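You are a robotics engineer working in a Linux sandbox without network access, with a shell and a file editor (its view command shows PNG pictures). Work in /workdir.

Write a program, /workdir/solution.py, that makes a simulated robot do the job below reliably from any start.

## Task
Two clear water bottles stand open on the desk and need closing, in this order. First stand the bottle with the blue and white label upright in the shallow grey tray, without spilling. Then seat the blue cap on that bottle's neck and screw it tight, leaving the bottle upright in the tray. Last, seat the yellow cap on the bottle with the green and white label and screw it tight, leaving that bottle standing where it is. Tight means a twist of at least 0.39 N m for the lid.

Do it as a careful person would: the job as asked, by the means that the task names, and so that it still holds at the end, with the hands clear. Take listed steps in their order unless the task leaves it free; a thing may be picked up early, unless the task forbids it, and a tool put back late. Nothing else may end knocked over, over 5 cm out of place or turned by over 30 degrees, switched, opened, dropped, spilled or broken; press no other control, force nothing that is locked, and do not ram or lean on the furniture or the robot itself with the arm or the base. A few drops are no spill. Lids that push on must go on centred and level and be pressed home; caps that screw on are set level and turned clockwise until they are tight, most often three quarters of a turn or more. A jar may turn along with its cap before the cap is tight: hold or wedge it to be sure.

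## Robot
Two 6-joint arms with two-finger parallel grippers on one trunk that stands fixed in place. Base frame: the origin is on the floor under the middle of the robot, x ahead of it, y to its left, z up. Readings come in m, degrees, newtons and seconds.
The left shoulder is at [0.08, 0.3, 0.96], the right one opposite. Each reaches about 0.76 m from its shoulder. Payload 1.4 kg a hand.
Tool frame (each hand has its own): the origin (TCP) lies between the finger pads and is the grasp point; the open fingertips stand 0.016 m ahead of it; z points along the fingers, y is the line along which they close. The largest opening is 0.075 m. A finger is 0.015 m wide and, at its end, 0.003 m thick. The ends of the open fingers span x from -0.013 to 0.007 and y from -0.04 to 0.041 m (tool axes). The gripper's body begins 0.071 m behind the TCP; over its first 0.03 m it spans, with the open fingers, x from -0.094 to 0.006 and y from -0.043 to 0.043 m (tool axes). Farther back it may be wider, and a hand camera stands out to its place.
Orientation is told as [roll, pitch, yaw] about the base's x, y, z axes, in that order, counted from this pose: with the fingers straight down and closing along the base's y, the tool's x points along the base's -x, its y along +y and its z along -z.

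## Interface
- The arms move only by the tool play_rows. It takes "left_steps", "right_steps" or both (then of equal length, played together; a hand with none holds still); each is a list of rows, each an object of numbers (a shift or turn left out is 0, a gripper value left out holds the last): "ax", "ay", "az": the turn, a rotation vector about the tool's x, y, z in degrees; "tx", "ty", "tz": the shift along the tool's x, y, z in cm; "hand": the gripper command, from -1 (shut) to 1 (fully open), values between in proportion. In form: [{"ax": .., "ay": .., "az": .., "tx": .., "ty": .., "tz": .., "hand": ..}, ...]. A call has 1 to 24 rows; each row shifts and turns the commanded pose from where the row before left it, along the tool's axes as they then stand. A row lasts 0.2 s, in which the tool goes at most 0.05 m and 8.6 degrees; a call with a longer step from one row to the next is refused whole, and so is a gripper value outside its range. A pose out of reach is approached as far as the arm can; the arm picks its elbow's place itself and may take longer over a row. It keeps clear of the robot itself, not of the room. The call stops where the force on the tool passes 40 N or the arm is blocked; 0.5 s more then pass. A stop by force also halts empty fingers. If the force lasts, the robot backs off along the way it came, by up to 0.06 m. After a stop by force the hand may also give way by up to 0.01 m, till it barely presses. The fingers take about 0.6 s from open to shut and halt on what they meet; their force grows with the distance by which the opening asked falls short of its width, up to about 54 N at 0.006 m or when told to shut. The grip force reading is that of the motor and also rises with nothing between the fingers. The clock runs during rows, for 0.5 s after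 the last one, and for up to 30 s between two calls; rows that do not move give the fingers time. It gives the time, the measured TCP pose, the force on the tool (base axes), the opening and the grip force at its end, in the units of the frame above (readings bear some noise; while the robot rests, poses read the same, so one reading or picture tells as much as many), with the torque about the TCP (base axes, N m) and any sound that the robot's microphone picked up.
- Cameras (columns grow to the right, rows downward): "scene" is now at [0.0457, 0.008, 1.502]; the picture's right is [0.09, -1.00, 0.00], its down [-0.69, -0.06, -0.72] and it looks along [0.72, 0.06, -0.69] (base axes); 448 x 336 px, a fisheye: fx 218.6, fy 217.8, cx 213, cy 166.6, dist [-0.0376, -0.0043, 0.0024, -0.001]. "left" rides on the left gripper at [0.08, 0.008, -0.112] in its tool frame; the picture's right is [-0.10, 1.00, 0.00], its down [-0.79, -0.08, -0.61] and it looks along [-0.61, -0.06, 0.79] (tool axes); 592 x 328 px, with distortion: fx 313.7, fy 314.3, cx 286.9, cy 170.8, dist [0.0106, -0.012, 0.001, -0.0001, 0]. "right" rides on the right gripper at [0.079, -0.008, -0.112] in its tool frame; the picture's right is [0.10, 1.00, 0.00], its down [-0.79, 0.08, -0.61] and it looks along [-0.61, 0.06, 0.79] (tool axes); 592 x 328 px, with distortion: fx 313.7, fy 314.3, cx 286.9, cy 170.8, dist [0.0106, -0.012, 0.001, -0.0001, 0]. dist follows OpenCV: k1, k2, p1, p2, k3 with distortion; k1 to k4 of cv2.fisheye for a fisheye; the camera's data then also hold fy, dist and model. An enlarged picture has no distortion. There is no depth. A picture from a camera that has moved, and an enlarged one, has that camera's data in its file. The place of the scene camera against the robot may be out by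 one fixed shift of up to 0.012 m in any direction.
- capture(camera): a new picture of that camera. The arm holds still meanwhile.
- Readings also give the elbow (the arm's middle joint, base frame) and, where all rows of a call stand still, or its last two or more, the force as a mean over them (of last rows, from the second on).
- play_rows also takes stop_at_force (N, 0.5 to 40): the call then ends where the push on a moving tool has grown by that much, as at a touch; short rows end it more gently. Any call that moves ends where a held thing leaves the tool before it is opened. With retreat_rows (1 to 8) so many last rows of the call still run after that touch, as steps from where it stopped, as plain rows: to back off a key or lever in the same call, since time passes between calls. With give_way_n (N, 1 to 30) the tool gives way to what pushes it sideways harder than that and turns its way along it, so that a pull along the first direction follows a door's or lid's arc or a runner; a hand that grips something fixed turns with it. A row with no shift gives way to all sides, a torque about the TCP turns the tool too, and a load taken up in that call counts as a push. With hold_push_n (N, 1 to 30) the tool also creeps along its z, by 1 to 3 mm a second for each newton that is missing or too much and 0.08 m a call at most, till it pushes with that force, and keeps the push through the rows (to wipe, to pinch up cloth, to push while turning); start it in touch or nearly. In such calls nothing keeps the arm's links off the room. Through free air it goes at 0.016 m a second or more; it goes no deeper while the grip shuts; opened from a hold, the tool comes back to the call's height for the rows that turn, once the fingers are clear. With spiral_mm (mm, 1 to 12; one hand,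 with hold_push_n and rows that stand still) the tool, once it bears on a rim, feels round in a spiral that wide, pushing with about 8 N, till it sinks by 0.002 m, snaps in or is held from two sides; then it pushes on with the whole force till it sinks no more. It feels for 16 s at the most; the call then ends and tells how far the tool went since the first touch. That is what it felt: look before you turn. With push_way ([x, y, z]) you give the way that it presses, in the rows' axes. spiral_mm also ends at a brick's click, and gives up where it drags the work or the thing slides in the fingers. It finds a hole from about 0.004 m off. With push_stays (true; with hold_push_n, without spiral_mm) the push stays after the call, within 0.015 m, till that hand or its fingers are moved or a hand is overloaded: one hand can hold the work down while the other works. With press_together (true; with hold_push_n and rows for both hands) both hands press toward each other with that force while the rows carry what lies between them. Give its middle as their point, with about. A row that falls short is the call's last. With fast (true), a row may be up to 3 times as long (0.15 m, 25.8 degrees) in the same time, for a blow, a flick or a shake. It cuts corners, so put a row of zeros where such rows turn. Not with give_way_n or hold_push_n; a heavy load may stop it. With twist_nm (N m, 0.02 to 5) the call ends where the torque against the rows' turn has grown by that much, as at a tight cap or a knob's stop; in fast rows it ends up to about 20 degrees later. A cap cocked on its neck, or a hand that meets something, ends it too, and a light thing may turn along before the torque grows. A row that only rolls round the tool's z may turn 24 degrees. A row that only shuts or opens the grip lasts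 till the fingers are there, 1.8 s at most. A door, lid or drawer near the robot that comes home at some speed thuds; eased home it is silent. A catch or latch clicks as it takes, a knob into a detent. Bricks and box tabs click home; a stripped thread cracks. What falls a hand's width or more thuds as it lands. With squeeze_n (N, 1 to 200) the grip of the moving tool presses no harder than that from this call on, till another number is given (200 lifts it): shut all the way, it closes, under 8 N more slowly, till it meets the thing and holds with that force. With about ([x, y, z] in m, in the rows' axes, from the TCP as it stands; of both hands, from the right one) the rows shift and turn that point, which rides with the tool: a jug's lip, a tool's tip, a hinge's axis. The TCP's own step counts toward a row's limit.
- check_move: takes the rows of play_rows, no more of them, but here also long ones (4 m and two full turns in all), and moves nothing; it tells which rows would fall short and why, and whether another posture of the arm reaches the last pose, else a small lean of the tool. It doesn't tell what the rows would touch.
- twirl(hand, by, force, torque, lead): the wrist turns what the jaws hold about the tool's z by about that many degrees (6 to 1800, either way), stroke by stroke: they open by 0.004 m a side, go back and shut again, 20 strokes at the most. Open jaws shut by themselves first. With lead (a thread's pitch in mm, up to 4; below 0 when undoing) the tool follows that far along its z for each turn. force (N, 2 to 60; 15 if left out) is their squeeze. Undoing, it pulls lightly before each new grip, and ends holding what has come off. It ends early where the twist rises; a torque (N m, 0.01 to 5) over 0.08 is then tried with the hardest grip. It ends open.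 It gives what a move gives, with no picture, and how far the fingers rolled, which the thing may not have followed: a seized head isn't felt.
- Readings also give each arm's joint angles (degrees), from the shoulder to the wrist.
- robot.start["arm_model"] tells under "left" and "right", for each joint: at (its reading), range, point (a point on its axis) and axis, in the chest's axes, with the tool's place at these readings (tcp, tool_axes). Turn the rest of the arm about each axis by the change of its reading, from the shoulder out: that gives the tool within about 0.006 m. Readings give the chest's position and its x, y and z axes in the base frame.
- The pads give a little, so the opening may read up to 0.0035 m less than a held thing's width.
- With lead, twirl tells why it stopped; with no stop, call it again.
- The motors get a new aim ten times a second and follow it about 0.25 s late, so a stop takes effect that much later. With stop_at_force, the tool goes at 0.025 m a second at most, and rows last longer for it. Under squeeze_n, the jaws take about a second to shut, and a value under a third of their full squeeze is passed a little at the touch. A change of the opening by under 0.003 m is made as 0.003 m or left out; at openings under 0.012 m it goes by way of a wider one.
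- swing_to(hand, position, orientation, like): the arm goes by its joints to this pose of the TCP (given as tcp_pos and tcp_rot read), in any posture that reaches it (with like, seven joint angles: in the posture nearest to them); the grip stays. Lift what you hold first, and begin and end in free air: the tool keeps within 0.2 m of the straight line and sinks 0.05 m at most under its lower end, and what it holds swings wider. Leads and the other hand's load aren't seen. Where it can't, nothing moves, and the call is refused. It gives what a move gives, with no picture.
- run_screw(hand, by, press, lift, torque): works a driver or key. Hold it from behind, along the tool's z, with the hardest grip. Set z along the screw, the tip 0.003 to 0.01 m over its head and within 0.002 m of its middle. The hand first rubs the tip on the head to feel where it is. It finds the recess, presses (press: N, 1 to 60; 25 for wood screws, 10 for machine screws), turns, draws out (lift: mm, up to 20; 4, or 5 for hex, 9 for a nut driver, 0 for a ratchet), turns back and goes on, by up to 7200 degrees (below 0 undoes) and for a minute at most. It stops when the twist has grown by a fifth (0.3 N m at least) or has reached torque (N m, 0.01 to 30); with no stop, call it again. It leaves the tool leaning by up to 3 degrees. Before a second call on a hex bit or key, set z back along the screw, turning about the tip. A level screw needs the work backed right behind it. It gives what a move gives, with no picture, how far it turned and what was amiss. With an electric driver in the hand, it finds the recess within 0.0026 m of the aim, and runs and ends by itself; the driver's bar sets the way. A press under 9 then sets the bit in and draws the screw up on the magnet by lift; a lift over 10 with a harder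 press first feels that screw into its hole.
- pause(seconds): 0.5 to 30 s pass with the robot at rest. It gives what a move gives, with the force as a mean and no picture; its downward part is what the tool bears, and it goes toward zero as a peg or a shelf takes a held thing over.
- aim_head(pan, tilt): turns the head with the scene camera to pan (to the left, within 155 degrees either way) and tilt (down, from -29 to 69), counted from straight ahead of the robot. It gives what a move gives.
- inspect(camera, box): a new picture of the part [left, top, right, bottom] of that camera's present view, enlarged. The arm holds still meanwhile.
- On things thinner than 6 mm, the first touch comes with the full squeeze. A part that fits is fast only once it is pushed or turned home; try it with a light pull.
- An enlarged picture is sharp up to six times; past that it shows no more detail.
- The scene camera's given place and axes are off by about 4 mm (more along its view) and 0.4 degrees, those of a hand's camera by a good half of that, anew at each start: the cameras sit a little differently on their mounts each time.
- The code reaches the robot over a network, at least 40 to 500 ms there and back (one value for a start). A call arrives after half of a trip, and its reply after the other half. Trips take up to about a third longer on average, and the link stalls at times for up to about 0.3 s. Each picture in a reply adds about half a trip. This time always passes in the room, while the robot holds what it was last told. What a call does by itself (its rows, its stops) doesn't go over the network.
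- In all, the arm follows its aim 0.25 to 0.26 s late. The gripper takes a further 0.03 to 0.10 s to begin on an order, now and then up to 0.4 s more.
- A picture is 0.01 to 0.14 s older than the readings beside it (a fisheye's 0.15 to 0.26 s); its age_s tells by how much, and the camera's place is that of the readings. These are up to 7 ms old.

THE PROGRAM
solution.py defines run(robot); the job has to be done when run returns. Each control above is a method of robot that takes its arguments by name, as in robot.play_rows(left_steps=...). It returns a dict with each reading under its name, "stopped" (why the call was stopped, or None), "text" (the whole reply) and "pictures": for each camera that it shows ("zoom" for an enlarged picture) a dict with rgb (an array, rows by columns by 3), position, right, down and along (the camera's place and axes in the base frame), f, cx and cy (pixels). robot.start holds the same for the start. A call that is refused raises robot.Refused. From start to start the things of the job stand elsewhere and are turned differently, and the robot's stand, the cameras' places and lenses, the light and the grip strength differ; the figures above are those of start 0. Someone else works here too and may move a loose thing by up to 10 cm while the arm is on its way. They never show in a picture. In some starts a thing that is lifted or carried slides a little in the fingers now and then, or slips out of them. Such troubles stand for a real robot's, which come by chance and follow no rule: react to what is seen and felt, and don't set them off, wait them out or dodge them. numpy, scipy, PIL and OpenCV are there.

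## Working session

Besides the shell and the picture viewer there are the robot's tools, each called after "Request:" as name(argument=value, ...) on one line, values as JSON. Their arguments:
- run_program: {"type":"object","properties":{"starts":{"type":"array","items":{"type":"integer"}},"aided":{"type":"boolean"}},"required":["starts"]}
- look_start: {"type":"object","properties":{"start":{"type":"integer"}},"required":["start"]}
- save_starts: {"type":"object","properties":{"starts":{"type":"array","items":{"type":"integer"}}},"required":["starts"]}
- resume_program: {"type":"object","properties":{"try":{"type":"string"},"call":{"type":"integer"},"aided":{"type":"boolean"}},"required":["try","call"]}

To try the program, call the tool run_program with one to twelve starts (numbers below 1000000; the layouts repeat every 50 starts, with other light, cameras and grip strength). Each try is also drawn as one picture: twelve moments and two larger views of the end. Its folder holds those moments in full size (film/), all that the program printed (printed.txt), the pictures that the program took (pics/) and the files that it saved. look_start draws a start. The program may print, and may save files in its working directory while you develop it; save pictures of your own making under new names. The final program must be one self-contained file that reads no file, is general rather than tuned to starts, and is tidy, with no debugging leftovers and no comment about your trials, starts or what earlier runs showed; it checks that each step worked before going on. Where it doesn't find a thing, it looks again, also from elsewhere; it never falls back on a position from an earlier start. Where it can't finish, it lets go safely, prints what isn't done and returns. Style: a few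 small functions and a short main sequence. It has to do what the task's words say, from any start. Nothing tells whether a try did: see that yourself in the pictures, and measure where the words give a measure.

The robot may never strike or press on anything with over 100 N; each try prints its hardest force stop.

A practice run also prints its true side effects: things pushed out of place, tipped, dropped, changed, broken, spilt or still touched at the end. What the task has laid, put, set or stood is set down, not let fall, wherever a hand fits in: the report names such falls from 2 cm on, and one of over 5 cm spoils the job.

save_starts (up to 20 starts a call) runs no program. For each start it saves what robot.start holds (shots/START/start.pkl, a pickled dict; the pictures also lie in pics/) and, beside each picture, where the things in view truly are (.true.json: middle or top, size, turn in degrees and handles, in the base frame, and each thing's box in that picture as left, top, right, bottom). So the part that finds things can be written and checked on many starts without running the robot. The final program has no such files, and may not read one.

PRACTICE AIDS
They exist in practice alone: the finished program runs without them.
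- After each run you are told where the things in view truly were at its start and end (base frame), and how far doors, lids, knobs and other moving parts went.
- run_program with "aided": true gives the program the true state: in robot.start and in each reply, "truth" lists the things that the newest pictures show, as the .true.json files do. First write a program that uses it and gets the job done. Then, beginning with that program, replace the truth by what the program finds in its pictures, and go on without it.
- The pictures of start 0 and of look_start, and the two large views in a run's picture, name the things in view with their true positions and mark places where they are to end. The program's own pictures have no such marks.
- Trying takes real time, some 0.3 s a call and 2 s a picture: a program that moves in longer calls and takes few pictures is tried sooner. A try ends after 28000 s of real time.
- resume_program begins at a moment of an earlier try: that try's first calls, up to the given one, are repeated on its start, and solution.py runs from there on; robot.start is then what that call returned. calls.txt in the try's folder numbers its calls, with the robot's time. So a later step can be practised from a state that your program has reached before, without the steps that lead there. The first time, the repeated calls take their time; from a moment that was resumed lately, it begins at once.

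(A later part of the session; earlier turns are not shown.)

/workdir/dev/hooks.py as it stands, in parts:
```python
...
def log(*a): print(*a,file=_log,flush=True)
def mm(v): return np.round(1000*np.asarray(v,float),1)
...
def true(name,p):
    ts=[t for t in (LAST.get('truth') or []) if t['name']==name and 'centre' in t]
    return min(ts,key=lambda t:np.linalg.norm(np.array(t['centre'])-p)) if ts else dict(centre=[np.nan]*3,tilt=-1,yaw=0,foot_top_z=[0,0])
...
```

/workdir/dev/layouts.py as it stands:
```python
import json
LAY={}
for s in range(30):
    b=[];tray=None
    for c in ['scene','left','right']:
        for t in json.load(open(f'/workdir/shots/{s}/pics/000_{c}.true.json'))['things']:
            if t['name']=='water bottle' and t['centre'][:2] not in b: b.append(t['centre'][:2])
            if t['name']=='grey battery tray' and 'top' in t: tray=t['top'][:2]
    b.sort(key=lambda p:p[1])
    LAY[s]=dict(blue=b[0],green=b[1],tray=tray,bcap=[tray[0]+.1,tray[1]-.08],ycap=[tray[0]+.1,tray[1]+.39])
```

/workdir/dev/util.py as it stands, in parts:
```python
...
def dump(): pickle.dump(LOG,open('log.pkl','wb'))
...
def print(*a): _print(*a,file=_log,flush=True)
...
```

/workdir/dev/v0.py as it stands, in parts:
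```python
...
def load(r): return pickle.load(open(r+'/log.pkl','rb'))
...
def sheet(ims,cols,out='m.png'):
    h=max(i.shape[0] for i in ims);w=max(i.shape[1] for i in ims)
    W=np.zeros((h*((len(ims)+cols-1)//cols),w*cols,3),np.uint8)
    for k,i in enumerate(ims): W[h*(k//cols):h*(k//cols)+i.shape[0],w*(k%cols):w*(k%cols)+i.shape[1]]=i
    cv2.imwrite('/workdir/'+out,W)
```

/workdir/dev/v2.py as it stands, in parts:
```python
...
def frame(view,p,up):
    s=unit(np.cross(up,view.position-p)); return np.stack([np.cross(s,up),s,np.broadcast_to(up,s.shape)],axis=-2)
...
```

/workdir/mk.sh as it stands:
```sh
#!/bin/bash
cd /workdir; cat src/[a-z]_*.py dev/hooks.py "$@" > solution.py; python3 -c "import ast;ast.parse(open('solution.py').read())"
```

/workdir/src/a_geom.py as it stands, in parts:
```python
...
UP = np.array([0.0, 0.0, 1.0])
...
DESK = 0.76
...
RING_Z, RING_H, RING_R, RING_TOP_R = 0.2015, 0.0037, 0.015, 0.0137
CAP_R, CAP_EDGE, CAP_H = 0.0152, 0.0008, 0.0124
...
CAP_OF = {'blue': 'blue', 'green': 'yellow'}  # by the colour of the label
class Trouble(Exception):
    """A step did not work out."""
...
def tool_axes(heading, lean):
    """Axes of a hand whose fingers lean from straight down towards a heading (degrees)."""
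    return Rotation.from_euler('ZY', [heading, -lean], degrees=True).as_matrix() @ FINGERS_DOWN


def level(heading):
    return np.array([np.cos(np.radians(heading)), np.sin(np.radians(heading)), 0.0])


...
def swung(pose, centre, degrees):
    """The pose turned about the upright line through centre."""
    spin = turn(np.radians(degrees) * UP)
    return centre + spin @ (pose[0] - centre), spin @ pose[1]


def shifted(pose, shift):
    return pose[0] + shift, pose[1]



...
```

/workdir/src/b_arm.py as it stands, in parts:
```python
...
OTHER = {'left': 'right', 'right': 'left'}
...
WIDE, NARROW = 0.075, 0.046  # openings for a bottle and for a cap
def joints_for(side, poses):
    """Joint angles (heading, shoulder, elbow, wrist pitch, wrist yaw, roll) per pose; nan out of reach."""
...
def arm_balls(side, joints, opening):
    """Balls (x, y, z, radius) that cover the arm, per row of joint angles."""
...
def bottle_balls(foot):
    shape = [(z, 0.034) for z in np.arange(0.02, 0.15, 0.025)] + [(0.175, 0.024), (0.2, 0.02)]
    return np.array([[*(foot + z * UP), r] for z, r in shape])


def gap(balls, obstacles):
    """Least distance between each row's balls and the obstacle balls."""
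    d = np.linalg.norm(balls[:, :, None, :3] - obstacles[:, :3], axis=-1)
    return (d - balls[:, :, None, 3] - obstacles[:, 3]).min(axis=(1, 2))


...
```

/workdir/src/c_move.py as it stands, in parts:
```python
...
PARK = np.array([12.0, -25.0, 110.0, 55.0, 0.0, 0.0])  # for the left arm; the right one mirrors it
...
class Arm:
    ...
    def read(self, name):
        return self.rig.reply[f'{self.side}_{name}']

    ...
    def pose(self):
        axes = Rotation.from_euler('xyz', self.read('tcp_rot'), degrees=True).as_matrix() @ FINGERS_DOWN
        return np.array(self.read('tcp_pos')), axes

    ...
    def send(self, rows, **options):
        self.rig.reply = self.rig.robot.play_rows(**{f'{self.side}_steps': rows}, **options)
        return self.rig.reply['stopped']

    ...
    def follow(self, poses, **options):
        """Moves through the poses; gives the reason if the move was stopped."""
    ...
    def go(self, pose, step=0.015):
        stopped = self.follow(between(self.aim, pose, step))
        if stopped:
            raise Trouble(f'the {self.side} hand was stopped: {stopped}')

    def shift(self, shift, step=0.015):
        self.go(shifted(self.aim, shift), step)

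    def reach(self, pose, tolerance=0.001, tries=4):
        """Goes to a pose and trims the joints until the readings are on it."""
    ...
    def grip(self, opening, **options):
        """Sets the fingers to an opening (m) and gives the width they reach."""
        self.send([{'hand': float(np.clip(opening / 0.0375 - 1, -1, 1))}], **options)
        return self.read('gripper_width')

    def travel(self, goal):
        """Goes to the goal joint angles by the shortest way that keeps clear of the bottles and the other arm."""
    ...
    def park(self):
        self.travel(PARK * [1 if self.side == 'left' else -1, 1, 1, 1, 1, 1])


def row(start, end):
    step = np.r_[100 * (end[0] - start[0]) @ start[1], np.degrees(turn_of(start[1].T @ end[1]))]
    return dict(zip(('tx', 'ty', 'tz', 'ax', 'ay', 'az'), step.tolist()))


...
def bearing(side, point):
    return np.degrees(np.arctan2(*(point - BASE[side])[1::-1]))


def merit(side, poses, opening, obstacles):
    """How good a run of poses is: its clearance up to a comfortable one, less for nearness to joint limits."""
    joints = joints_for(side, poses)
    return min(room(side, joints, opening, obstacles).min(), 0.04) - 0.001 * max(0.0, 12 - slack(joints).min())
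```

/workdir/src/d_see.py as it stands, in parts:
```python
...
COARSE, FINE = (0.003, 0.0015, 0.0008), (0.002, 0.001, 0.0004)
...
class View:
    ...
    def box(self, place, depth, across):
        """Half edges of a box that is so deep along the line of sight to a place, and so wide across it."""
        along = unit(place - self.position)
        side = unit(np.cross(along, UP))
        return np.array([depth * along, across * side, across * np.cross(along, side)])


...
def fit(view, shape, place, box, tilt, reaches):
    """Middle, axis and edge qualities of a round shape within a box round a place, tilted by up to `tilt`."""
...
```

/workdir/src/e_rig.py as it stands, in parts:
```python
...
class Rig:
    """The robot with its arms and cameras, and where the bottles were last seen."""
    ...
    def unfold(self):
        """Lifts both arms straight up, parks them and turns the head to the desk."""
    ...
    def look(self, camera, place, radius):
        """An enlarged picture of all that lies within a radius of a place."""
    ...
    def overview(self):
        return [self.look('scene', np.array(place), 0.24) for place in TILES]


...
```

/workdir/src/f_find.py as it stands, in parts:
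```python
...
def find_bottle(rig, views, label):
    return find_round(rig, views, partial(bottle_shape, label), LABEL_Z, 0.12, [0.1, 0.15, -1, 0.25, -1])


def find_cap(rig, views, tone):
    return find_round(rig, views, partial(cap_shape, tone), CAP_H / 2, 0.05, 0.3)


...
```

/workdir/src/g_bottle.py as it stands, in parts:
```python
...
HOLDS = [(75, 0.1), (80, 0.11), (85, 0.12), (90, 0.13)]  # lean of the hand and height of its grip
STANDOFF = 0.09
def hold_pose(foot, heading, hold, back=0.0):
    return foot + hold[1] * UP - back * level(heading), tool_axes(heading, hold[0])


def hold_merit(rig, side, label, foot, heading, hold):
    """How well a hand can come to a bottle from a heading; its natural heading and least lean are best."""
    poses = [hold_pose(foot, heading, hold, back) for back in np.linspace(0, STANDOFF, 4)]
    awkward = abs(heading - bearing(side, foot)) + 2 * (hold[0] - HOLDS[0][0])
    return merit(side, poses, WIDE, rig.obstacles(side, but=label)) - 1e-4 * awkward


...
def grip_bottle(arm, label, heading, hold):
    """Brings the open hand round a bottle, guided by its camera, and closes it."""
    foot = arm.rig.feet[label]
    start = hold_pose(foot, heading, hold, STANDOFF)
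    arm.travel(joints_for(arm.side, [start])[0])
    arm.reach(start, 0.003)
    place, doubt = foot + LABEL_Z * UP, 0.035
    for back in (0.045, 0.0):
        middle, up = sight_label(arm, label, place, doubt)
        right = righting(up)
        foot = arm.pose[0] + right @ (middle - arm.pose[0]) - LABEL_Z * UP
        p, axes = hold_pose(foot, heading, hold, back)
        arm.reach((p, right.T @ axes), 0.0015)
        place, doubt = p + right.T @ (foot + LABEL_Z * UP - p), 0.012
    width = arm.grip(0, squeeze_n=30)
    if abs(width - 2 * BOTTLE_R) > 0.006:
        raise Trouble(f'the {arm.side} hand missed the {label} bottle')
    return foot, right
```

```bash
cd /workdir; cat > dev/p2.py <<'EOF'
exec(open('/workdir/dev/v0.py').read()); exec(open('/workdir/dev/layouts.py').read())
def cap_pose(c,h,l,rise=0): return c+(0.011+rise)*UP-0.011*np.sin(np.radians(l))*level(h), tool_axes(h,l)
def parked(side): return arm_balls(side,PARK*[1 if side=='left' else -1,1,1,1,1,1],WIDE)[0]
for s in (0,3,4,6,7,8,13,16,17,19):
    L=LAY[s]; side='left'; bb=bottle_balls(np.r_[L['green'],DESK])
    obs=np.vstack([bb,bottle_balls(np.r_[L['tray'],DESK]),parked(OTHER[side])])
    c=np.r_[L['ycap'],DESK+.0062]; row=[]
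    for l in (-30,-25,-20,-10,0,10,20,35,42):
        m2,h2=max((merit(side,[cap_pose(c,h,l,r) for r in (0,.03,.06)],NARROW,obs)-2e-5*abs(h-bearing(side,c)),h) for h in bearing(side,c)+np.arange(-130,131,5))
        J=np.nan_to_num(joints_for(side,[cap_pose(c,h2,l,r) for r in (0,.03,.06)])); B=arm_balls(side,J,NARROW)
        d=np.linalg.norm(B[:,:,None,:3]-bb[:,:3],axis=-1)-B[:,:,None,3]-bb[:,3]; i=np.unravel_index(d.argmin(),d.shape)
        row.append(f'{l}:{max(m2+2e-5*abs(h2-bearing(side,c)),-.099)*1000:3.0f}@{h2-bearing(side,c):4.0f}[{i[1]},{i[2]}]')
    print(f'{s:2d}',' '.join(row))
EOF
python3 dev/p2.py
```

```text
 0 -30: 19@-115[33,2] -25: 13@-115[33,2] -20:  5@-120[33,5] -10:-99@ 130[24,2] 0:-99@   0[0,5] 10:-99@   0[0,5] 20:-99@   0[23,3] 35:  7@  55[26,5] 42:  9@  60[25,3]
 3 -30: 40@-100[33,2] -25: 40@-100[33,2] -20: 40@-100[33,5] -10: 40@-105[33,5] 0: 38@-110[33,5] 10:-99@   0[23,4] 20: 40@  30[8,7] 35: 40@  60[25,3] 42: 40@  60[25,3]
 4 -30: 26@-100[37,2] -25: 25@-100[37,2] -20: 25@-100[33,5] -10: 13@-100[33,5] 0:  0@ -95[33,5] 10: 11@  10[22,4] 20:  3@   5[19,3] 35: -9@  60[24,5] 42: -3@  80[24,5]
 6 -30: 40@  80[23,5] -25: 40@  95[23,5] -20: 40@ 110[23,5] -10: 38@ 110[23,5] 0: 34@   0[33,5] 10: 25@   5[33,5] 20: 20@  15[33,5] 35: 31@ -95[31,5] 42: 40@ -90[31,5]
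 7 -30: 26@ -90[37,2] -25: 25@ -90[23,5] -20: 24@ -95[37,2] -10: 20@ -90[33,5] 0: 16@  20[26,5] 10: 11@ -70[22,4] 20:  0@   5[19,3] 35: -9@  95[24,5] 42:  1@  90[24,5]
 8 -30: 29@  85[26,2] -25: 29@  85[26,2] -20: 27@  80[26,5] -10: 27@  70[26,5] 0: 28@  55[23,5] 10: 22@ -40[33,5] 20: 13@  40[22,5] 35:  4@ -85[31,5] 42:  4@ -90[31,5]
13 -30: 40@  80[26,2] -25: 40@  80[26,2] -20: 40@  75[26,5] -10: 40@  55[23,5] 0: 40@ -45[23,5] 10: 40@ -45[33,5] 20: 33@ -35[23,3] 35: 29@ -85[31,5] 42: 29@ -90[31,5]
16 -30: 18@ -80[37,2] -25: 19@ -75[37,2] -20: 20@ -70[37,2] -10: 18@ -65[33,5] 0: 14@ -55[33,5] 10:  8@  35[26,5] 20: -3@ -35[22,5] 35:-16@  85[24,5] 42:-16@  90[24,5]
17 -30: 24@ 115[23,5] -25: 13@ 115[23,5] -20:  3@ 115[23,5] -10:-12@ 115[23,5] 0: 13@  40[23,5] 10:  9@  45[33,5] 20: -1@  55[18,3] 35: 24@ -90[14,4] 42: 37@ -90[14,4]
19 -30: 25@ 115[23,5] -25: 13@ 115[23,5] -20:  2@ 115[23,5] -10:-15@ 115[23,5] 0: 16@  40[33,5] 10:  9@  50[22,4] 20: -1@  55[18,3] 35: 27@ -90[14,4] 42: 39@ -85[14,4]
```

```bash
cd /workdir; cat > dev/v14.py <<'EOF'
exec(open('/workdir/dev/v0.py').read())
ims=[]
for r in ('runs/010_start1','runs/010_start7'):
    L=load(r); print([(e['tag'],e['pic']['rgb'].shape) for e in L])
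L=load('runs/006_start18') 
for f in ('009_left','012_left','025_left','029_left'): ims.append(cv2.imread(f'runs/006_start18/pics/{f}.png'))
sheet(ims,2)
EOF
python3 dev/v14.py
```

```text
[('scene', (336, 448, 3)), ('tileL', (448, 448, 3)), ('tileR', (448, 448, 3)), ('zblue', (448, 448, 3)), ('zgreen', (448, 448, 3)), ('zbcap', (448, 448, 3)), ('zycap', (448, 448, 3)), ('ztray', (448, 448, 3)), ('preblue', (328, 592, 3)), ('zpreblue', (328, 592, 3)), ('pregreen', (328, 592, 3)), ('zpregreen', (328, 592, 3)), ('precap', (328, 592, 3)), ('zprecap', (328, 592, 3)), ('touch', (328, 592, 3)), ('zheld', (328, 592, 3)), ('hover', (328, 592, 3)), ('zhover', (328, 592, 3)), ('hover', (328, 592, 3)), ('zhover', (328, 592, 3)), ('hover', (328, 592, 3)), ('zhover', (328, 592, 3))]
[('scene', (336, 448, 3)), ('tileL', (448, 448, 3)), ('tileR', (448, 448, 3)), ('zblue', (448, 448, 3)), ('zgreen', (448, 448, 3)), ('zbcap', (448, 448, 3)), ('zycap', (448, 448, 3)), ('ztray', (448, 448, 3)), ('preblue', (328, 592, 3)), ('zpreblue', (328, 592, 3)), ('pregreen', (328, 592, 3)), ('zpregreen', (328, 592, 3)), ('precap', (328, 592, 3)), ('zprecap', (328, 592, 3)), ('touch', (328, 592, 3)), ('zheld', (328, 592, 3)), ('hover', (328, 592, 3)), ('zhover', (328, 592, 3)), ('hover', (328, 592, 3)), ('zhover', (328, 592, 3)), ('hover', (328, 592, 3)), ('zhover', (328, 592, 3))]
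```

View /workdir/m.png

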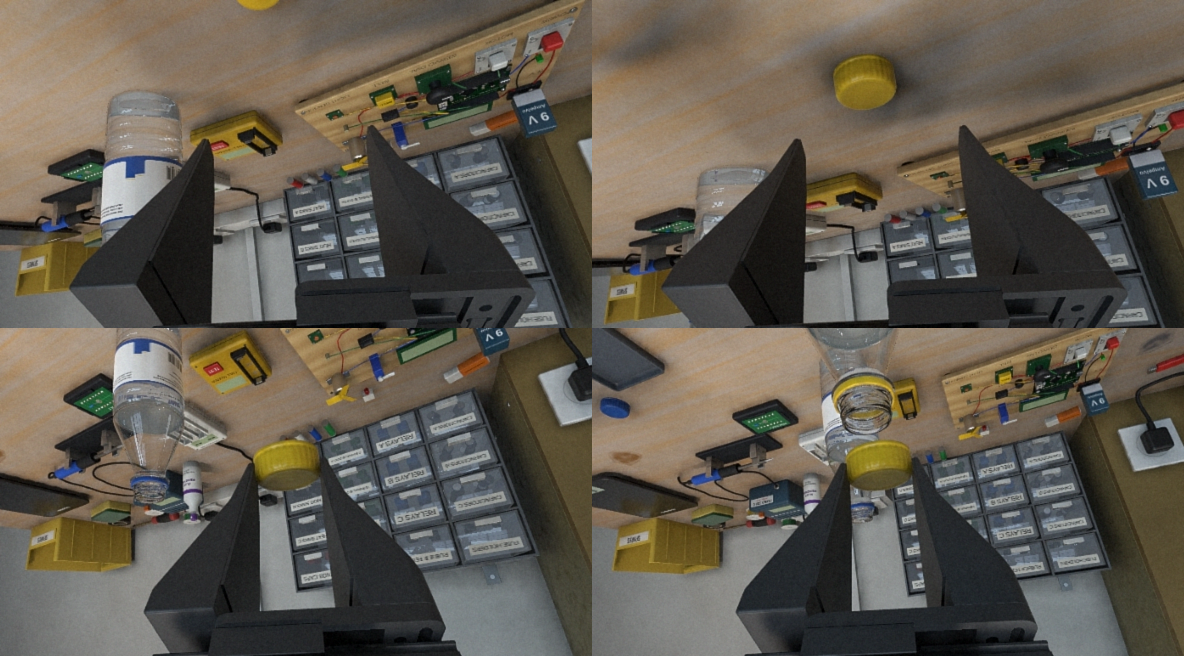

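```bash
cd /workdir; cat > src/h_cap.py <<'EOF'


# ---------------------------------------------------------------- handling a cap

LEAN = 35  # of the hand that screws


def cap_pose(centre, heading, lean, back=0.0):
    """The pose with the fingertips on the desk round a cap, drawn back along the fingers."""
    axes = tool_axes(heading, lean)
    return centre + 0.011 * (UP - np.sin(np.radians(lean)) * level(heading)) - back * axes[:, 2], axes


def plan_pick(arm, centre, leans):
    """Merit, heading and lean of the roomiest way to take a cap."""
    obstacles, ahead = arm.rig.obstacles(arm.side), bearing(arm.side, centre)
    return max((merit(arm.side, [cap_pose(centre, ahead + off, lean, back) for back in (0, 0.03, 0.06)],
                      NARROW, obstacles) - 1.5e-4 * abs(off), ahead + off, lean)
               for lean in leans for off in range(-120, 121, 5))


def sight_cap(arm, tone, place, depth, across):
    """The cap's middle and axis, as the hand's camera shows them."""
    view = arm.rig.look(arm.side, place, 0.022 + across)
    middle, up, quality = fit(view, partial(cap_shape, tone), place, view.box(place, depth, across), 8, FINE)
    log('  cap', mm(middle - place), np.degrees(up[:2]).round(1), quality.round(2), 'tool', mm((middle - arm.pose[0]) @ arm.pose[1]))
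    if quality.mean() < 0.2:
        raise Trouble(f'the {tone} cap is not where it was')
    return middle, up


def take_cap(arm, tone, centre, heading, lean):
    """Picks a cap off the desk, guided by the hand's camera; gives its middle in the tool frame."""
    arm.grip(NARROW)
    arm.travel(joints_for(arm.side, [cap_pose(centre, heading, lean, 0.06)])[0])
    for doubt, back in ((0.035, 0.025), (0.01, 0.008)):
        centre, _ = sight_cap(arm, tone, centre, doubt, doubt)
        arm.reach(cap_pose(centre, heading, lean, back))
    arm.go(shifted(cap_pose(centre, heading, lean), -0.005 * UP), 0.004)
    log('  touch', mm(arm.aim[0] - arm.pose[0]))
    centre, _ = sight_cap(arm, tone, centre, 0.008, 0.008)
    held = (centre - arm.pose[0]) @ arm.pose[1]
    arm.grip(0, squeeze_n=200)
    arm.go(cap_pose(centre, heading, lean, 0.06))
    if abs(arm.read('gripper_width') - 2 * CAP_R) > 0.003:
        raise Trouble(f'the {arm.side} hand missed the {tone} cap')
    return held
EOF
cat > src/i_close.py <<'EOF'


# ---------------------------------------------------------------- closing a bottle

STROKE = 50  # degrees
ON_RIM, SEATED = 0.018, 0.011  # height of the cap's middle over the ring's


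def over_neck(ring, held, heading, rise):
    axes = tool_axes(heading, LEAN)
    return ring + rise * UP - axes @ held, axes


def plan_closing(rig, driver, label, held):
    """The heading at which the driving hand begins its strokes, and the other hand's heading and hold."""
    foot, holder = rig.feet[label], OTHER[driver]
    bottles = np.vstack([bottle_balls(f) for name, f in rig.feet.items() if name != label])
    holds = []
    for heading in bearing(holder, foot) + np.arange(-70, 71, 5):
        score, hold = max((hold_merit(holder, foot, heading, hold, bottles), hold) for hold in HOLDS)
        joints = np.nan_to_num(joints_for(holder, [hold_pose(foot, heading, hold)]))
        holds.append((score, heading, hold, arm_balls(holder, joints, WIDE)[0]))
    plans = []
    for off in range(-50, 51, 10):
        start = bearing(driver, foot) + off + STROKE / 2
        poses = [over_neck(foot + RING_Z * UP, held, start - part * STROKE, rise)
                 for part in (0, 0.5, 1) for rise in (0, 0.05)]
        for score, heading, hold, balls in holds:
            both = min(score, merit(driver, poses, NARROW, np.vstack([bottles, balls]))) + 0.2 * score
            plans.append((both - 1e-4 * abs(off), start, heading, hold))
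    log('plan', max(plans), bearing(driver, foot), bearing(holder, foot))
    return max(plans)[1:]


def sight_ring(arm, tone, place, depth, across):
    view = arm.rig.look(arm.side, place, 0.022 + across)
    middle, up, quality = fit(view, partial(ring_shape, tone), place, view.box(place, depth, across), 7, FINE)
    log('  ring', mm(middle - place), np.degrees(up[:2]).round(1), quality.round(2), 'tool', mm((middle - arm.pose[0]) @ arm.pose[1]))
    if quality.mean() < 0.15:
        raise Trouble(f'the neck for the {tone} cap does not show')
    return middle


def line_up(arm, tone, foot, held, heading):
    """Brings the cap over the neck, guided by the hand's camera; gives the ring's and the held cap's place."""
    ring = foot + RING_Z * UP
    aside = shifted(over_neck(ring, held, heading, 0.055), 0.05 * (level(heading + 90) - level(heading)))
    arm.travel(joints_for(arm.side, [aside])[0])
    cap, _ = sight_cap(arm, tone, arm.pose[0] + arm.pose[1] @ held, 0, 0.01)
    held = (cap - arm.pose[0]) @ arm.pose[1]
    for depth, across, rise in ((0.035, 0.04, 0.04), (0.015, 0.008, 0.024), (0.008, 0.004, 0.022)):
        ring = sight_ring(arm, tone, ring, depth, across)
        arm.reach(over_neck(ring, held, heading, rise))
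    return ring, held


def seat(arm):
    way = (-UP @ arm.command[1]).tolist()
    arm.send([{'tx': 0}] * 10, hold_push_n=8, spiral_mm=5, push_way=way)
    arm.aim = arm.command = arm.pose
EOF
python3 - <<'EOF'
s=open('/workdir/src/g_bottle.py').read()
s=s.replace("def hold_merit(rig, side, label, foot, heading, hold):","def hold_merit(side, foot, heading, hold, obstacles):").replace("rig.obstacles(side, but=label))","obstacles)")
s=s.replace("    start = hold_pose(foot, heading, hold, STANDOFF)\n    arm.travel(joints_for(arm.side, [start])[0])\n    arm.reach(start, 0.003)\n","    arm.grip(WIDE)\n    arm.travel(joints_for(arm.side, [hold_pose(foot, heading, hold, STANDOFF)])[0])\n")
open('/workdir/src/g_bottle.py','w').write(s)
s=open('/workdir/dev/hooks.py').read()
s+='''
def peek(g,tag,place,arms=()):
    """truth of bottle and cap near a neck"""
    TAG[0]='peek '+tag; g.look('scene',place,.06); TAG[0]=''
    b=true('water bottle',place); c=true('lid',place); bc=np.array(b['centre']); cc=np.array(c['centre'])
    log(f'  PEEK {tag} [{LAST["spy"].n}] bottle',mm(bc),'tilt',b['tilt'],'yaw',b['yaw'],b['foot_top_z'],'| cap-bottle',mm(cc-bc),'tilt',c['tilt'],'yaw',c['yaw'],*[f'| {a.side[0]} miss {mm(a.aim[0]-a.pose[0])} F {a.read("wrist_force")} M {a.read("moment")}' for a in arms])
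'''
open('/workdir/dev/hooks.py','w').write(s)
EOF
cat > dev/s6.py <<'EOF'
@wrap
def run(robot):
    g=Rig(robot); g.unfold(); views=g.overview()
    for l in CAP_OF: g.feet[l]=find_bottle(g,views,l)
    D,H=g.arms['left'],g.arms['right']; tone='yellow'; label='green'
    centre=find_cap(g,views,tone)+CAP_H/2*UP
    m,h,lean=plan_pick(D,centre,[LEAN]); log('pick',m,h,lean)
    held=take_cap(D,tone,centre,h,lean); D.park()
    start,hh,hold=plan_closing(g,'left',label,held); top=g.feet[label]+.21*UP
    grip_bottle(H,label,hh,hold); peek(g,'held',top,[H])
    ring,held=line_up(D,tone,g.feet[label],held,start); peek(g,'lined',top,[D,H])
    pickle.dump(dict(ring=ring,held=held,start=start,top=top,arms={s:{k:v for k,v in vars(a).items() if k!='rig'} for s,a in g.arms.items()},rig={k:v for k,v in vars(g).items() if k in('lenses','mounts','feet')},n=robot.n),open('state.pkl','wb'))
    seat(D); peek(g,'seated',top,[D,H])
    P=D.pose; c=P[0]+P[1]@held
    for k in range(8):
        stopped=D.follow([swung(P,c,-a) for a in np.linspace(4,STROKE,12)],twist_nm=.55); peek(g,'turned',top,[D,H])
        if stopped: break
        D.grip(NARROW); TAG[0]='open'; sight_cap(D,tone,c,.012,.008); D.follow([swung(P,c,-a) for a in np.linspace(STROKE,0,8)[1:]]); D.reach(P,.0015,2); sight_cap(D,tone,c,.012,.008); D.grip(0)
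    D.grip(NARROW); D.shift(.04*UP); peek(g,'let go',top,[D,H]); H.grip(WIDE); H.shift(-.09*level(hh)); peek(g,'end',top)
EOF
./mk.sh dev/s6.py
```

```text
(no output)
```

Request:
run_program(starts=[18,1], aided=true)

```text
start 18: the program ran to its end; ended at 116 s after 96 calls; force stops 0; side effects: water bottle is still touched; water bottle/cap is still touched; picture: runs/017_start18/film.png
truly, at the start (base frame, m): water bottle middle [0.593, 0.069, 0.866], turned 55.0 degrees; grey battery tray top [0.43, -0.16, 0.763], turned 0.0 degrees; water bottle middle [0.409, 0.14, 0.866], turned 0.0 degrees; grey battery tray middle [0.43, -0.16, 0.766], turned 0.0 degrees; lid middle [0.53, -0.24, 0.766], turned -90.0 degrees; lid middle [0.53, 0.23, 0.766], turned -90.0 degrees; soldering iron middle [0.711, -0.205, 0.799], turned -90.0 degrees; green practice board middle [0.645, -0.085, 0.774], turned -90.0 degrees; transistor bag middle [0.657, 0.5, 0.765]; steel board holder middle [0.645, -0.085, 0.767], turned -90.0 degrees; soldering iron rest middle [0.71, -0.19, 0.783], turned -90.0 degrees; test button middle [0.676, 0.088, 0.78], slid to -0.0 (shut 0.0, open 0.002); experiment board middle [0.75, 0.31, 0.78], turned -87.0 degrees; yellow battery tester middle [0.695, 0.105, 0.774], turned -94.0 degrees; top desk drawer middle [0.535, -0.569, 0.618], slid to 0.0 (shut 0.0, open 0.36); kitchen scale tare button middle [0.674, -0.575, 0.779], slid to -0.0 (shut 0.0, open 0.002)
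truly, at the end (base frame, m): water bottle middle [0.593, 0.069, 0.866], turned 55.0 degrees; grey battery tray top [0.43, -0.16, 0.763], turned 0.0 degrees; water bottle middle [0.419, 0.131, 0.867], turned -3.0 degrees; lid middle [0.421, 0.128, 0.972], turned 87.0 degrees; yellow battery tester middle [0.695, 0.105, 0.774], turned -94.0 degrees; grey battery tray middle [0.43, -0.16, 0.766], turned 0.0 degrees; green practice board middle [0.645, -0.085, 0.774], turned -90.0 degrees; steel board holder middle [0.645, -0.085, 0.767], turned -90.0 degrees; experiment board middle [0.75, 0.31, 0.78], turned -87.0 degrees; white battery charger middle [0.77, -0.035, 0.777], turned -88.0 degrees; transistor bag middle [0.657, 0.5, 0.765]
truly, parts that move: test button slides from 0 (shut) to 2 (open) mm: -0 at the start, -0 to -0 on the way, -0 at the end; top desk drawer slides from 0 (shut) to 360 (open) mm: 0 at the start, 0 to 0 on the way, 0 at the end; kitchen scale tare button slides from 0 (shut) to 2 (open) mm: -0 at the start, -0 to -0 on the way, -0 at the end; tester contact spring slides from 0 (shut) to 2 (open) mm: -0 at the start, -0 to -0 on the way, -0 at the end; enter key slides from 0 (shut) to 2 (open) mm: -0 at the start, -0 to -0 on the way, -0 at the end; yellow bell button slides from 0 (shut) to 2 (open) mm: -0 at the start, -0 to -0 on the way, -0 at the end; servo dial turns from 0 (shut) to 180 (open) degrees: 0 at the start, 0 to 0 on the way, 0 at the end
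CRASH e {tone} cap is not where it was')
<run_path>.Trouble: the yellow cap is not where it was

start 1: the program ran to its end; ended at 185 s after 124 calls; force stops 0; side effects: none; picture: runs/017_start1/film.png
truly, at the start (base frame, m): water bottle middle [0.494, -0.066, 0.866], turned 19.0 degrees; grey battery tray top [0.43, -0.16, 0.763], turned 0.0 degrees; water bottle middle [0.398, 0.071, 0.866], turned 153.0 degrees; lid middle [0.53, -0.24, 0.766], turned -90.0 degrees; grey battery tray middle [0.43, -0.16, 0.766], turned 0.0 degrees; lid middle [0.53, 0.23, 0.766], turned -90.0 degrees; soldering iron middle [0.711, -0.205, 0.799], turned -90.0 degrees; green practice board middle [0.645, -0.085, 0.774], turned -90.0 degrees; steel board holder middle [0.645, -0.085, 0.767], turned -90.0 degrees; soldering iron rest middle [0.71, -0.19, 0.783], turned -90.0 degrees; transistor bag middle [0.657, 0.5, 0.765]; test button middle [0.676, 0.088, 0.78], slid to -0.0 (shut 0.0, open 0.002); yellow battery tester middle [0.695, 0.105, 0.774], turned -94.0 degrees; experiment board middle [0.75, 0.31, 0.78], turned -87.0 degrees; top desk drawer middle [0.535, -0.569, 0.618], slid to 0.0 (shut 0.0, open 0.36); kitchen scale tare button middle [0.674, -0.575, 0.779], slid to -0.0 (shut 0.0, open 0.002)
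truly, at the end (base frame, m): water bottle middle [0.494, -0.066, 0.866], turned 19.0 degrees; grey battery tray top [0.43, -0.16, 0.763], turned 0.0 degrees; water bottle middle [0.403, 0.066, 0.866], turned 146.0 degrees; lid middle [0.403, 0.066, 0.97], turned 0.0 degrees; grey battery tray middle [0.43, -0.16, 0.766], turned 0.0 degrees; green practice board middle [0.645, -0.085, 0.774], turned -90.0 degrees; steel board holder middle [0.645, -0.085, 0.767], turned -90.0 degrees; test button middle [0.676, 0.088, 0.78], slid to -0.0 (shut 0.0, open 0.002); yellow battery tester middle [0.695, 0.105, 0.774], turned -94.0 degrees; soldering iron rest middle [0.71, -0.19, 0.783], turned -90.0 degrees
truly, parts that move: test button slides from 0 (shut) to 2 (open) mm: -0 at the start, -0 to -0 on the way, -0 at the end; top desk drawer slides from 0 (shut) to 360 (open) mm: 0 at the start, 0 to 0 on the way, 0 at the end; kitchen scale tare button slides from 0 (shut) to 2 (open) mm: -0 at the start, -0 to -0 on the way, -0 at the end; tester contact spring slides from 0 (shut) to 2 (open) mm: -0 at the start, -0 to -0 on the way, -0 at the end; yellow bell button slides from 0 (shut) to 2 (open) mm: -0 at the start, -0 to -0 on the way, -0 at the end; servo dial turns from 0 (shut) to 180 (open) degrees: 0 at the start, 0 to 0 on the way, 0 at the end; enter key slides from 0 (shut) to 2 (open) mm: -0 at the start, -0 to -0 on the way, -0 at the end; yellow propeller turns from 0 (shut) to 360 (open) degrees: -0 at the start, -0 to -0 on the way, -0 at the end
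```

```bash
cd /workdir; grep -v '^    reach' runs/017_start18/log.txt | cut -c1-290; echo; grep -v '^    reach' runs/017_start1/log.txt | cut -c1-290
```

```text
pick 0.036250000000000004 -32.969731394947836 35
  cap [ 1.  -5.6  4.3] [-0.1  3. ] [0.64 0.65 0.4 ] tool [-1.9 -2.3 70. ]
  cap [ 0.6  0.9 -0.8] [0.8 4.1] [0.73 0.63 0.49] tool [ 1.8  0.9 37.4]
  touch [ 3.9 -2.  -3.1]
  cap [ 1.5 -0.6 -1.8] [0.7 4.7] [0.71 0.36 0.39] tool [-4.   0.8 16. ]
plan (np.float64(0.02881850781542061), np.float64(-39.37640429616552), np.float64(107.19075965628562), (75, 0.1)) -24.376404296165518 52.19075965628562
  label [-1.3 12.2  0.1] [ 4.3 -0.5] [0.33 0.38 0.24] tool [-18.6  -1.9 101.6]
  label [ 2.6 -7.1  0.5] [3.1 2.6] [0.32 0.33 0.21] tool [ 0.1  0.9 38.9]
  PEEK held [45] bottle [408. 140. 867.] tilt 0 yaw 0.0 [0.76, 0.973] | cap-bottle [-76. 221. 193.] tilt 8 yaw -45.0 | r miss [-0.4 -1.6 -1.4] F [-1.4, -1.2, 1.5] M [-0.05, 0.02, 0.0]
  cap [-1.1 -1.7  0.8] [0.4 5.2] [0.76 0.51 0.15] tool [-4.6 -1.3 15.5]
  ring [-0.9 -3.8 10.6] [-0.4  6.7] [0.52 0.5  0.64] tool [-24.8 -51.9  80.7]
  ring [ -0.1  -4.3 -10.1] [3.1 4.5] [0.75 0.77 0.82] tool [22.  -4.6 57.5]
  ring [ 0.6  1.2 -0. ] [2.1 5.8] [0.8  0.72 0.82] tool [ 8.4 -0.1 35. ]
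  PEEK lined [62] bottle [408. 140. 867.] tilt 0 yaw 0.0 [0.76, 0.973] | cap-bottle [ -3.  -1. 115.] tilt 2 yaw -96.0 | l miss [ 0.4 -0.8  0.3] F [5.3, -3.9, 2.7] M [0.1, 0.07, 0.0] | r miss [-0.2 -2.  -1.3] F [-1.6, -1.7, 2.4] M [0.0, -0.01, 0.02]
  [63] play_rows the left tool went since the first touch: [0.0005, 0.001, -0.0056] | stopped in row 10 (left hand): it sank and bears again, or is held from two sides; the commanded pose is now the measured one
  PEEK seated [64] bottle [409. 139. 867.] tilt 1 yaw -1.0 [0.76, 0.974] | cap-bottle [ -1.  -1. 107.] tilt 5 yaw -96.0 | l miss [0. 0. 0.] F [-0.2, 1.0, 0.0] M [-0.04, -0.02, 0.01] | r miss [-1.2 -0.9 -1.1] F [-0.9, 0.5, -0.1] M [-0.01, 0.12, 0.08]
  PEEK turned [66] bottle [410. 139. 867.] tilt 1 yaw -1.0 [0.76, 0.974] | cap-bottle [ -1.  -1. 106.] tilt 1 yaw -147.0 | l miss [ 0.  -2.3 -1.9] F [-6.1, 0.8, -3.9] M [-0.04, -0.19, 0.13] | r miss [-1.7 -0.6 -1.1] F [-0.1, -0.8, -0.4] M [0.19, 0.14, 0.06]
  cap [1.  4.1 2.6] [2.2 3.7] [0.71 0.84 0.54] tool [-3.6 -0.6 13.7]
  cap [-1.2  0.7 -0.4] [1.9 4.2] [0.79 0.58 0.57] tool [-4.7 -1.6 12.7]
  PEEK turned [76] bottle [411. 137. 867.] tilt 1 yaw -2.0 [0.76, 0.974] | cap-bottle [  1.  -3. 106.] tilt 2 yaw 162.0 | l miss [-2.6 -0.3  0. ] F [-5.7, -0.1, -2.2] M [-0.12, -0.26, 0.09] | r miss [-2.9  0.8 -1.9] F [-0.4, -0.5, 0.0] M [0.09, 0.2, 0.01]
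  cap [3.5 0.2 2.3] [3.2 3. ] [0.71 0.82 0.51] tool [-6.4  0.7 13.4]
  cap [ 1.1 -2.2 -0.3] [1.9 2.9] [0.77 0.63 0.59] tool [-4.6 -2.4 18.4]
  PEEK turned [86] bottle [416. 134. 867.] tilt 2 yaw -2.0 [0.759, 0.975] | cap-bottle [  2.  -3. 105.] tilt 2 yaw 130.0 | l miss [ 5.5 -3.2 -7.4] F [-9.2, 1.9, 0.4] M [0.09, -0.06, 0.11] | r miss [-7.3  3.8 -1.6] F [0.3, -1.1, 0.0] M [0.12, 0.13, -0.06]
  cap [ 6.9 10.8  7.5] [ 7.9 -1.4] [0.59 0.4  0.03] tool [-0.2 31.6 10.2]
  cap [ 7.1 -4.8 -0.9] [2.8 4.2] [0.75 0.63 0.61] tool [-11.    0.1  22.4]
  PEEK turned [94] bottle [416. 133. 867.] tilt 2 yaw -2.0 [0.759, 0.975] | cap-bottle [  2.  -3. 105.] tilt 2 yaw 90.0 | l miss [ 5.2 -5.9  3.7] F [-6.1, 1.2, -2.6] M [0.08, -0.03, 0.04] | r miss [-7.8  4.1 -1.6] F [2.2, -1.7, 0.4] M [-0.04, 0.04, -0.05]
  cap [ 5.8 12.9  0.7] [ 7.9 -5.9] [0.4  0.02 0.03] tool [-2.4 29.3  6.2]
Traceback (most recent call last):
  File "solution.py", line 721, in g
    try: f(Spy(robot))
         ~^^^^^^^^^^^^
  File "solution.py", line 748, in run
    D.grip(NARROW); TAG[0]='open'; sight_cap(D,tone,c,.012,.008); D.follow([swung(P,c,-a) for a in np.linspace(STROKE,0,8)[1:]]); D.reach(P,.0015,2); sight_cap(D,tone,c,.012,.008); D.grip(0)
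                                   ~~~~~~~~~^^^^^^^^^^^^^^^^^^^^
  File "solution.py", line 610, in sight_cap
    raise Trouble(f'the {tone} cap is not where it was')
<run_path>.Trouble: the yellow cap is not where it was

end clock 115.6 calls 96

pick 0.04 -8.894787498411553 35
  cap [-0.2  1.7 -3.2] [0.7 1.4] [0.68 0.67 0.46] tool [ 1.   4.4 73.9]
  cap [ 1.9  1.4 -0.3] [0.4 1.4] [0.75 0.73 0.54] tool [ 0.8  1.4 38.9]
  touch [ 0.5  0.2 -6. ]
  cap [ 0.9 -0.5 -0.5] [0.6 1.4] [0.75 0.66 0.58] tool [ 0.9 -0.  14.7]
plan (np.float64(0.022930540464840693), np.float64(-9.684981513976304), np.float64(37.455430664561256), (75, 0.1)) -34.684981513976304 47.455430664561256
  label [-7.6  7.8 11.9] [-0.6 -0.9] [0.66 0.61 0.79] tool [-27.4  10.5  84.5]
  label [ 1.4  0.2 -0.2] [-0.3 -0.5] [0.72 0.65 0.51] tool [ 1.6 -0.8 48.7]
  PEEK held [46] bottle [398.  71. 867.] tilt 0 yaw 153.0 [0.76, 0.973] | cap-bottle [-71. 286. 194.] tilt 5 yaw -69.0 | r miss [ 0.3 -0.5  1.2] F [-2.5, -2.9, 2.3] M [0.04, -0.03, -0.03]
  cap [-0.2 -0.4 -0.3] [0.6 0.9] [0.82 0.51 0.58] tool [ 1.2 -0.4 14.9]
  ring [-2.2  8.3  1.5] [-0.3  1.9] [0.58 0.51 0.6 ] tool [ -9.8 -42.8  81.7]
  ring [ 5.3 -4.8 -5.2] [ 3.8 -1. ] [0.72 0.75 0.79] tool [22.3 -3.7 54.8]
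  ring [ 0.8  0.9 -0.3] [2.  0.1] [0.76 0.73 0.75] tool [12.9  0.1 34.6]
  PEEK lined [64] bottle [398.  71. 867.] tilt 0 yaw 153.0 [0.76, 0.973] | cap-bottle [  0.   0. 118.] tilt 0 yaw -91.0 | l miss [-0.7 -0.2 -1.6] F [-0.9, 0.5, -0.9] M [0.02, -0.04, 0.04] | r miss [-0.1 -0.9  1. ] F [-2.4, -2.0, 2.1] M [0.07, 0.09, 0.03]
  [65] play_rows the left tool went since the first touch: [0.0047, -0.0012, -0.0007]
  PEEK seated [66] bottle [402.  70. 867.] tilt 1 yaw 152.0 [0.76, 0.974] | cap-bottle [  2.  -1. 106.] tilt 1 yaw -92.0 | l miss [0. 0. 0.] F [-2.3, 4.4, 13.2] M [0.35, 0.28, -0.1] | r miss [-2.  -0.9  0.7] F [-1.0, -0.4, 1.1] M [0.25, 0.04, 0.07]
  PEEK turned [68] bottle [403.  69. 867.] tilt 2 yaw 151.0 [0.76, 0.975] | cap-bottle [  3.  -2. 106.] tilt 2 yaw -141.0 | l miss [0.9 2.3 0.7] F [-5.1, 4.3, 12.1] M [0.21, 0.14, 0.12] | r miss [-2.6 -0.4  0.4] F [-0.9, -1.2, 1.5] M [0.25, 0.22, -0.01]
  cap [ 2.3 -7.  -0.2] [2.  1.7] [0.61 0.5  0.42] tool [-30.2   3.4  -2.8]
  cap [7.6 2.9 1.2] [7.2 2.2] [0.82 0.61 0.53] tool [-19.1   7.2   9.9]
  PEEK turned [78] bottle [406.  66. 867.] tilt 2 yaw 149.0 [0.76, 0.975] | cap-bottle [  3.  -2. 106.] tilt 2 yaw 169.0 | l miss [ 2.3 -3.  16.7] F [-6.4, 4.0, 0.2] M [-0.05, -0.06, 0.18] | r miss [-4.9  2.3  0.4] F [-1.1, -2.1, 2.2] M [0.38, 0.1, -0.03]
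  cap [ 2.1 -5.4 -1.5] [ 5.9 -4.2] [0.75 0.51 0.39] tool [-10.6   6.4   7.5]
  cap [ 2.6  1.8 -1. ] [ 7.9 -0.4] [0.71 0.43 0.65] tool [-9.4  4.4  9.5]
  PEEK turned [88] bottle [404.  67. 867.] tilt 0 yaw 150.0 [0.76, 0.973] | cap-bottle [  0.   0. 105.] tilt 0 yaw 123.0 | l miss [ 1.7 -1.  13.1] F [-8.2, 3.0, 0.7] M [0.04, -0.15, 0.13] | r miss [-3.6  1.4  1. ] F [0.2, -1.6, 0.9] M [0.0, 0.26, 0.06]
  cap [-0.8 -3.3 -0.8] [1.9 2.3] [0.76 0.59 0.34] tool [-8.7 -2.   7.3]
  cap [ 3.7 -0.7 -1.9] [ 7.9 -0.4] [0.71 0.46 0.58] tool [-10.    0.4  10.9]
  PEEK turned [98] bottle [404.  68. 867.] tilt 0 yaw 151.0 [0.76, 0.973] | cap-bottle [  0.  -1. 104.] tilt 0 yaw 74.0 | l miss [ 2.3 -1.9 13.6] F [-6.0, 1.0, 1.9] M [0.12, 0.11, 0.17] | r miss [-3.6  1.2  1.1] F [-0.1, -1.4, 0.8] M [0.0, 0.05, 0.03]
  cap [ 0.6 -3.7 -1.8] [1.2 3.1] [0.74 0.64 0.45] tool [-11.7  -0.9   9.4]
  cap [ 2.7 -0.8 -2.2] [ 7.9 -0.6] [0.7  0.42 0.65] tool [-8.5 -1.   9.4]
  PEEK turned [108] bottle [404.  68. 867.] tilt 0 yaw 151.0 [0.76, 0.973] | cap-bottle [  0.   0. 103.] tilt 0 yaw 24.0 | l miss [ 1.5 -0.6 13.8] F [-4.3, 2.3, 1.2] M [0.12, -0.09, 0.12] | r miss [-3.6  1.1  1.1] F [0.2, -0.7, 0.7] M [0.06, 0.01, -0.07]
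  cap [ 1.8 -7.4 -4.4] [ 5.4 -4. ] [0.74 0.49 0.42] tool [-15.2  -2.6  10. ]
  cap [ 1.   1.1 -5.9] [-4.5  2.3] [0.71 0.32 0.61] tool [-4.8  2.  12.1]
  [117] play_rows stopped in row 7 (left hand): the torque grew by the amount asked; the commanded pose is now the measured one
  PEEK turned [118] bottle [404.  66. 867.] tilt 1 yaw 146.0 [0.76, 0.974] | cap-bottle [  1.   1. 103.] tilt 0 yaw 0.0 | l miss [0. 0. 0.] F [0.8, 0.1, 0.2] M [-0.1, 0.0, -0.16] | r miss [-4.9  2.3  1.2] F [-0.2, -0.3, -1.0] M [0.28, -0.08, 0.22]
  PEEK let go [121] bottle [404.  66. 867.] tilt 1 yaw 146.0 [0.76, 0.974] | cap-bottle [  1.   1. 103.] tilt 1 yaw 0.0 | l miss [-15.6   0.1 -32.3] F [-0.5, -0.3, -3.5] M [-0.08, -0.08, -0.03] | r miss [-4.9  2.3  1.2] F [0.1, -0.3, 0.5] M [0.01, -0.05, 0.01]
  PEEK end [124] bottle [403.  66. 866.] tilt 0 yaw 146.0 [0.76, 0.973] | cap-bottle [  0.   0. 104.] tilt 0 yaw 0.0
end clock 184.4 calls 124
```

```bash
cd /workdir; cat > dev/v15.py <<'EOF'
exec(open('/workdir/dev/v0.py').read())
ims=[]
for r in sys.argv[1:]:
    L=load(r)
    ims+=[cv2.resize(e['pic']['rgb'][:,:,::-1],None,fx=.5,fy=.5,interpolation=cv2.INTER_AREA) for e in L if e['cam'] in('left','right') and ('cap' in e['tag'] or 'ring' in e['tag'] or e['tag']=='open')]
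print(len(ims),ims[0].shape)
sheet(ims,5)
EOF
python3 dev/v15.py runs/017_start18 runs/017_start1
```

```text
31 (164, 296, 3)
```

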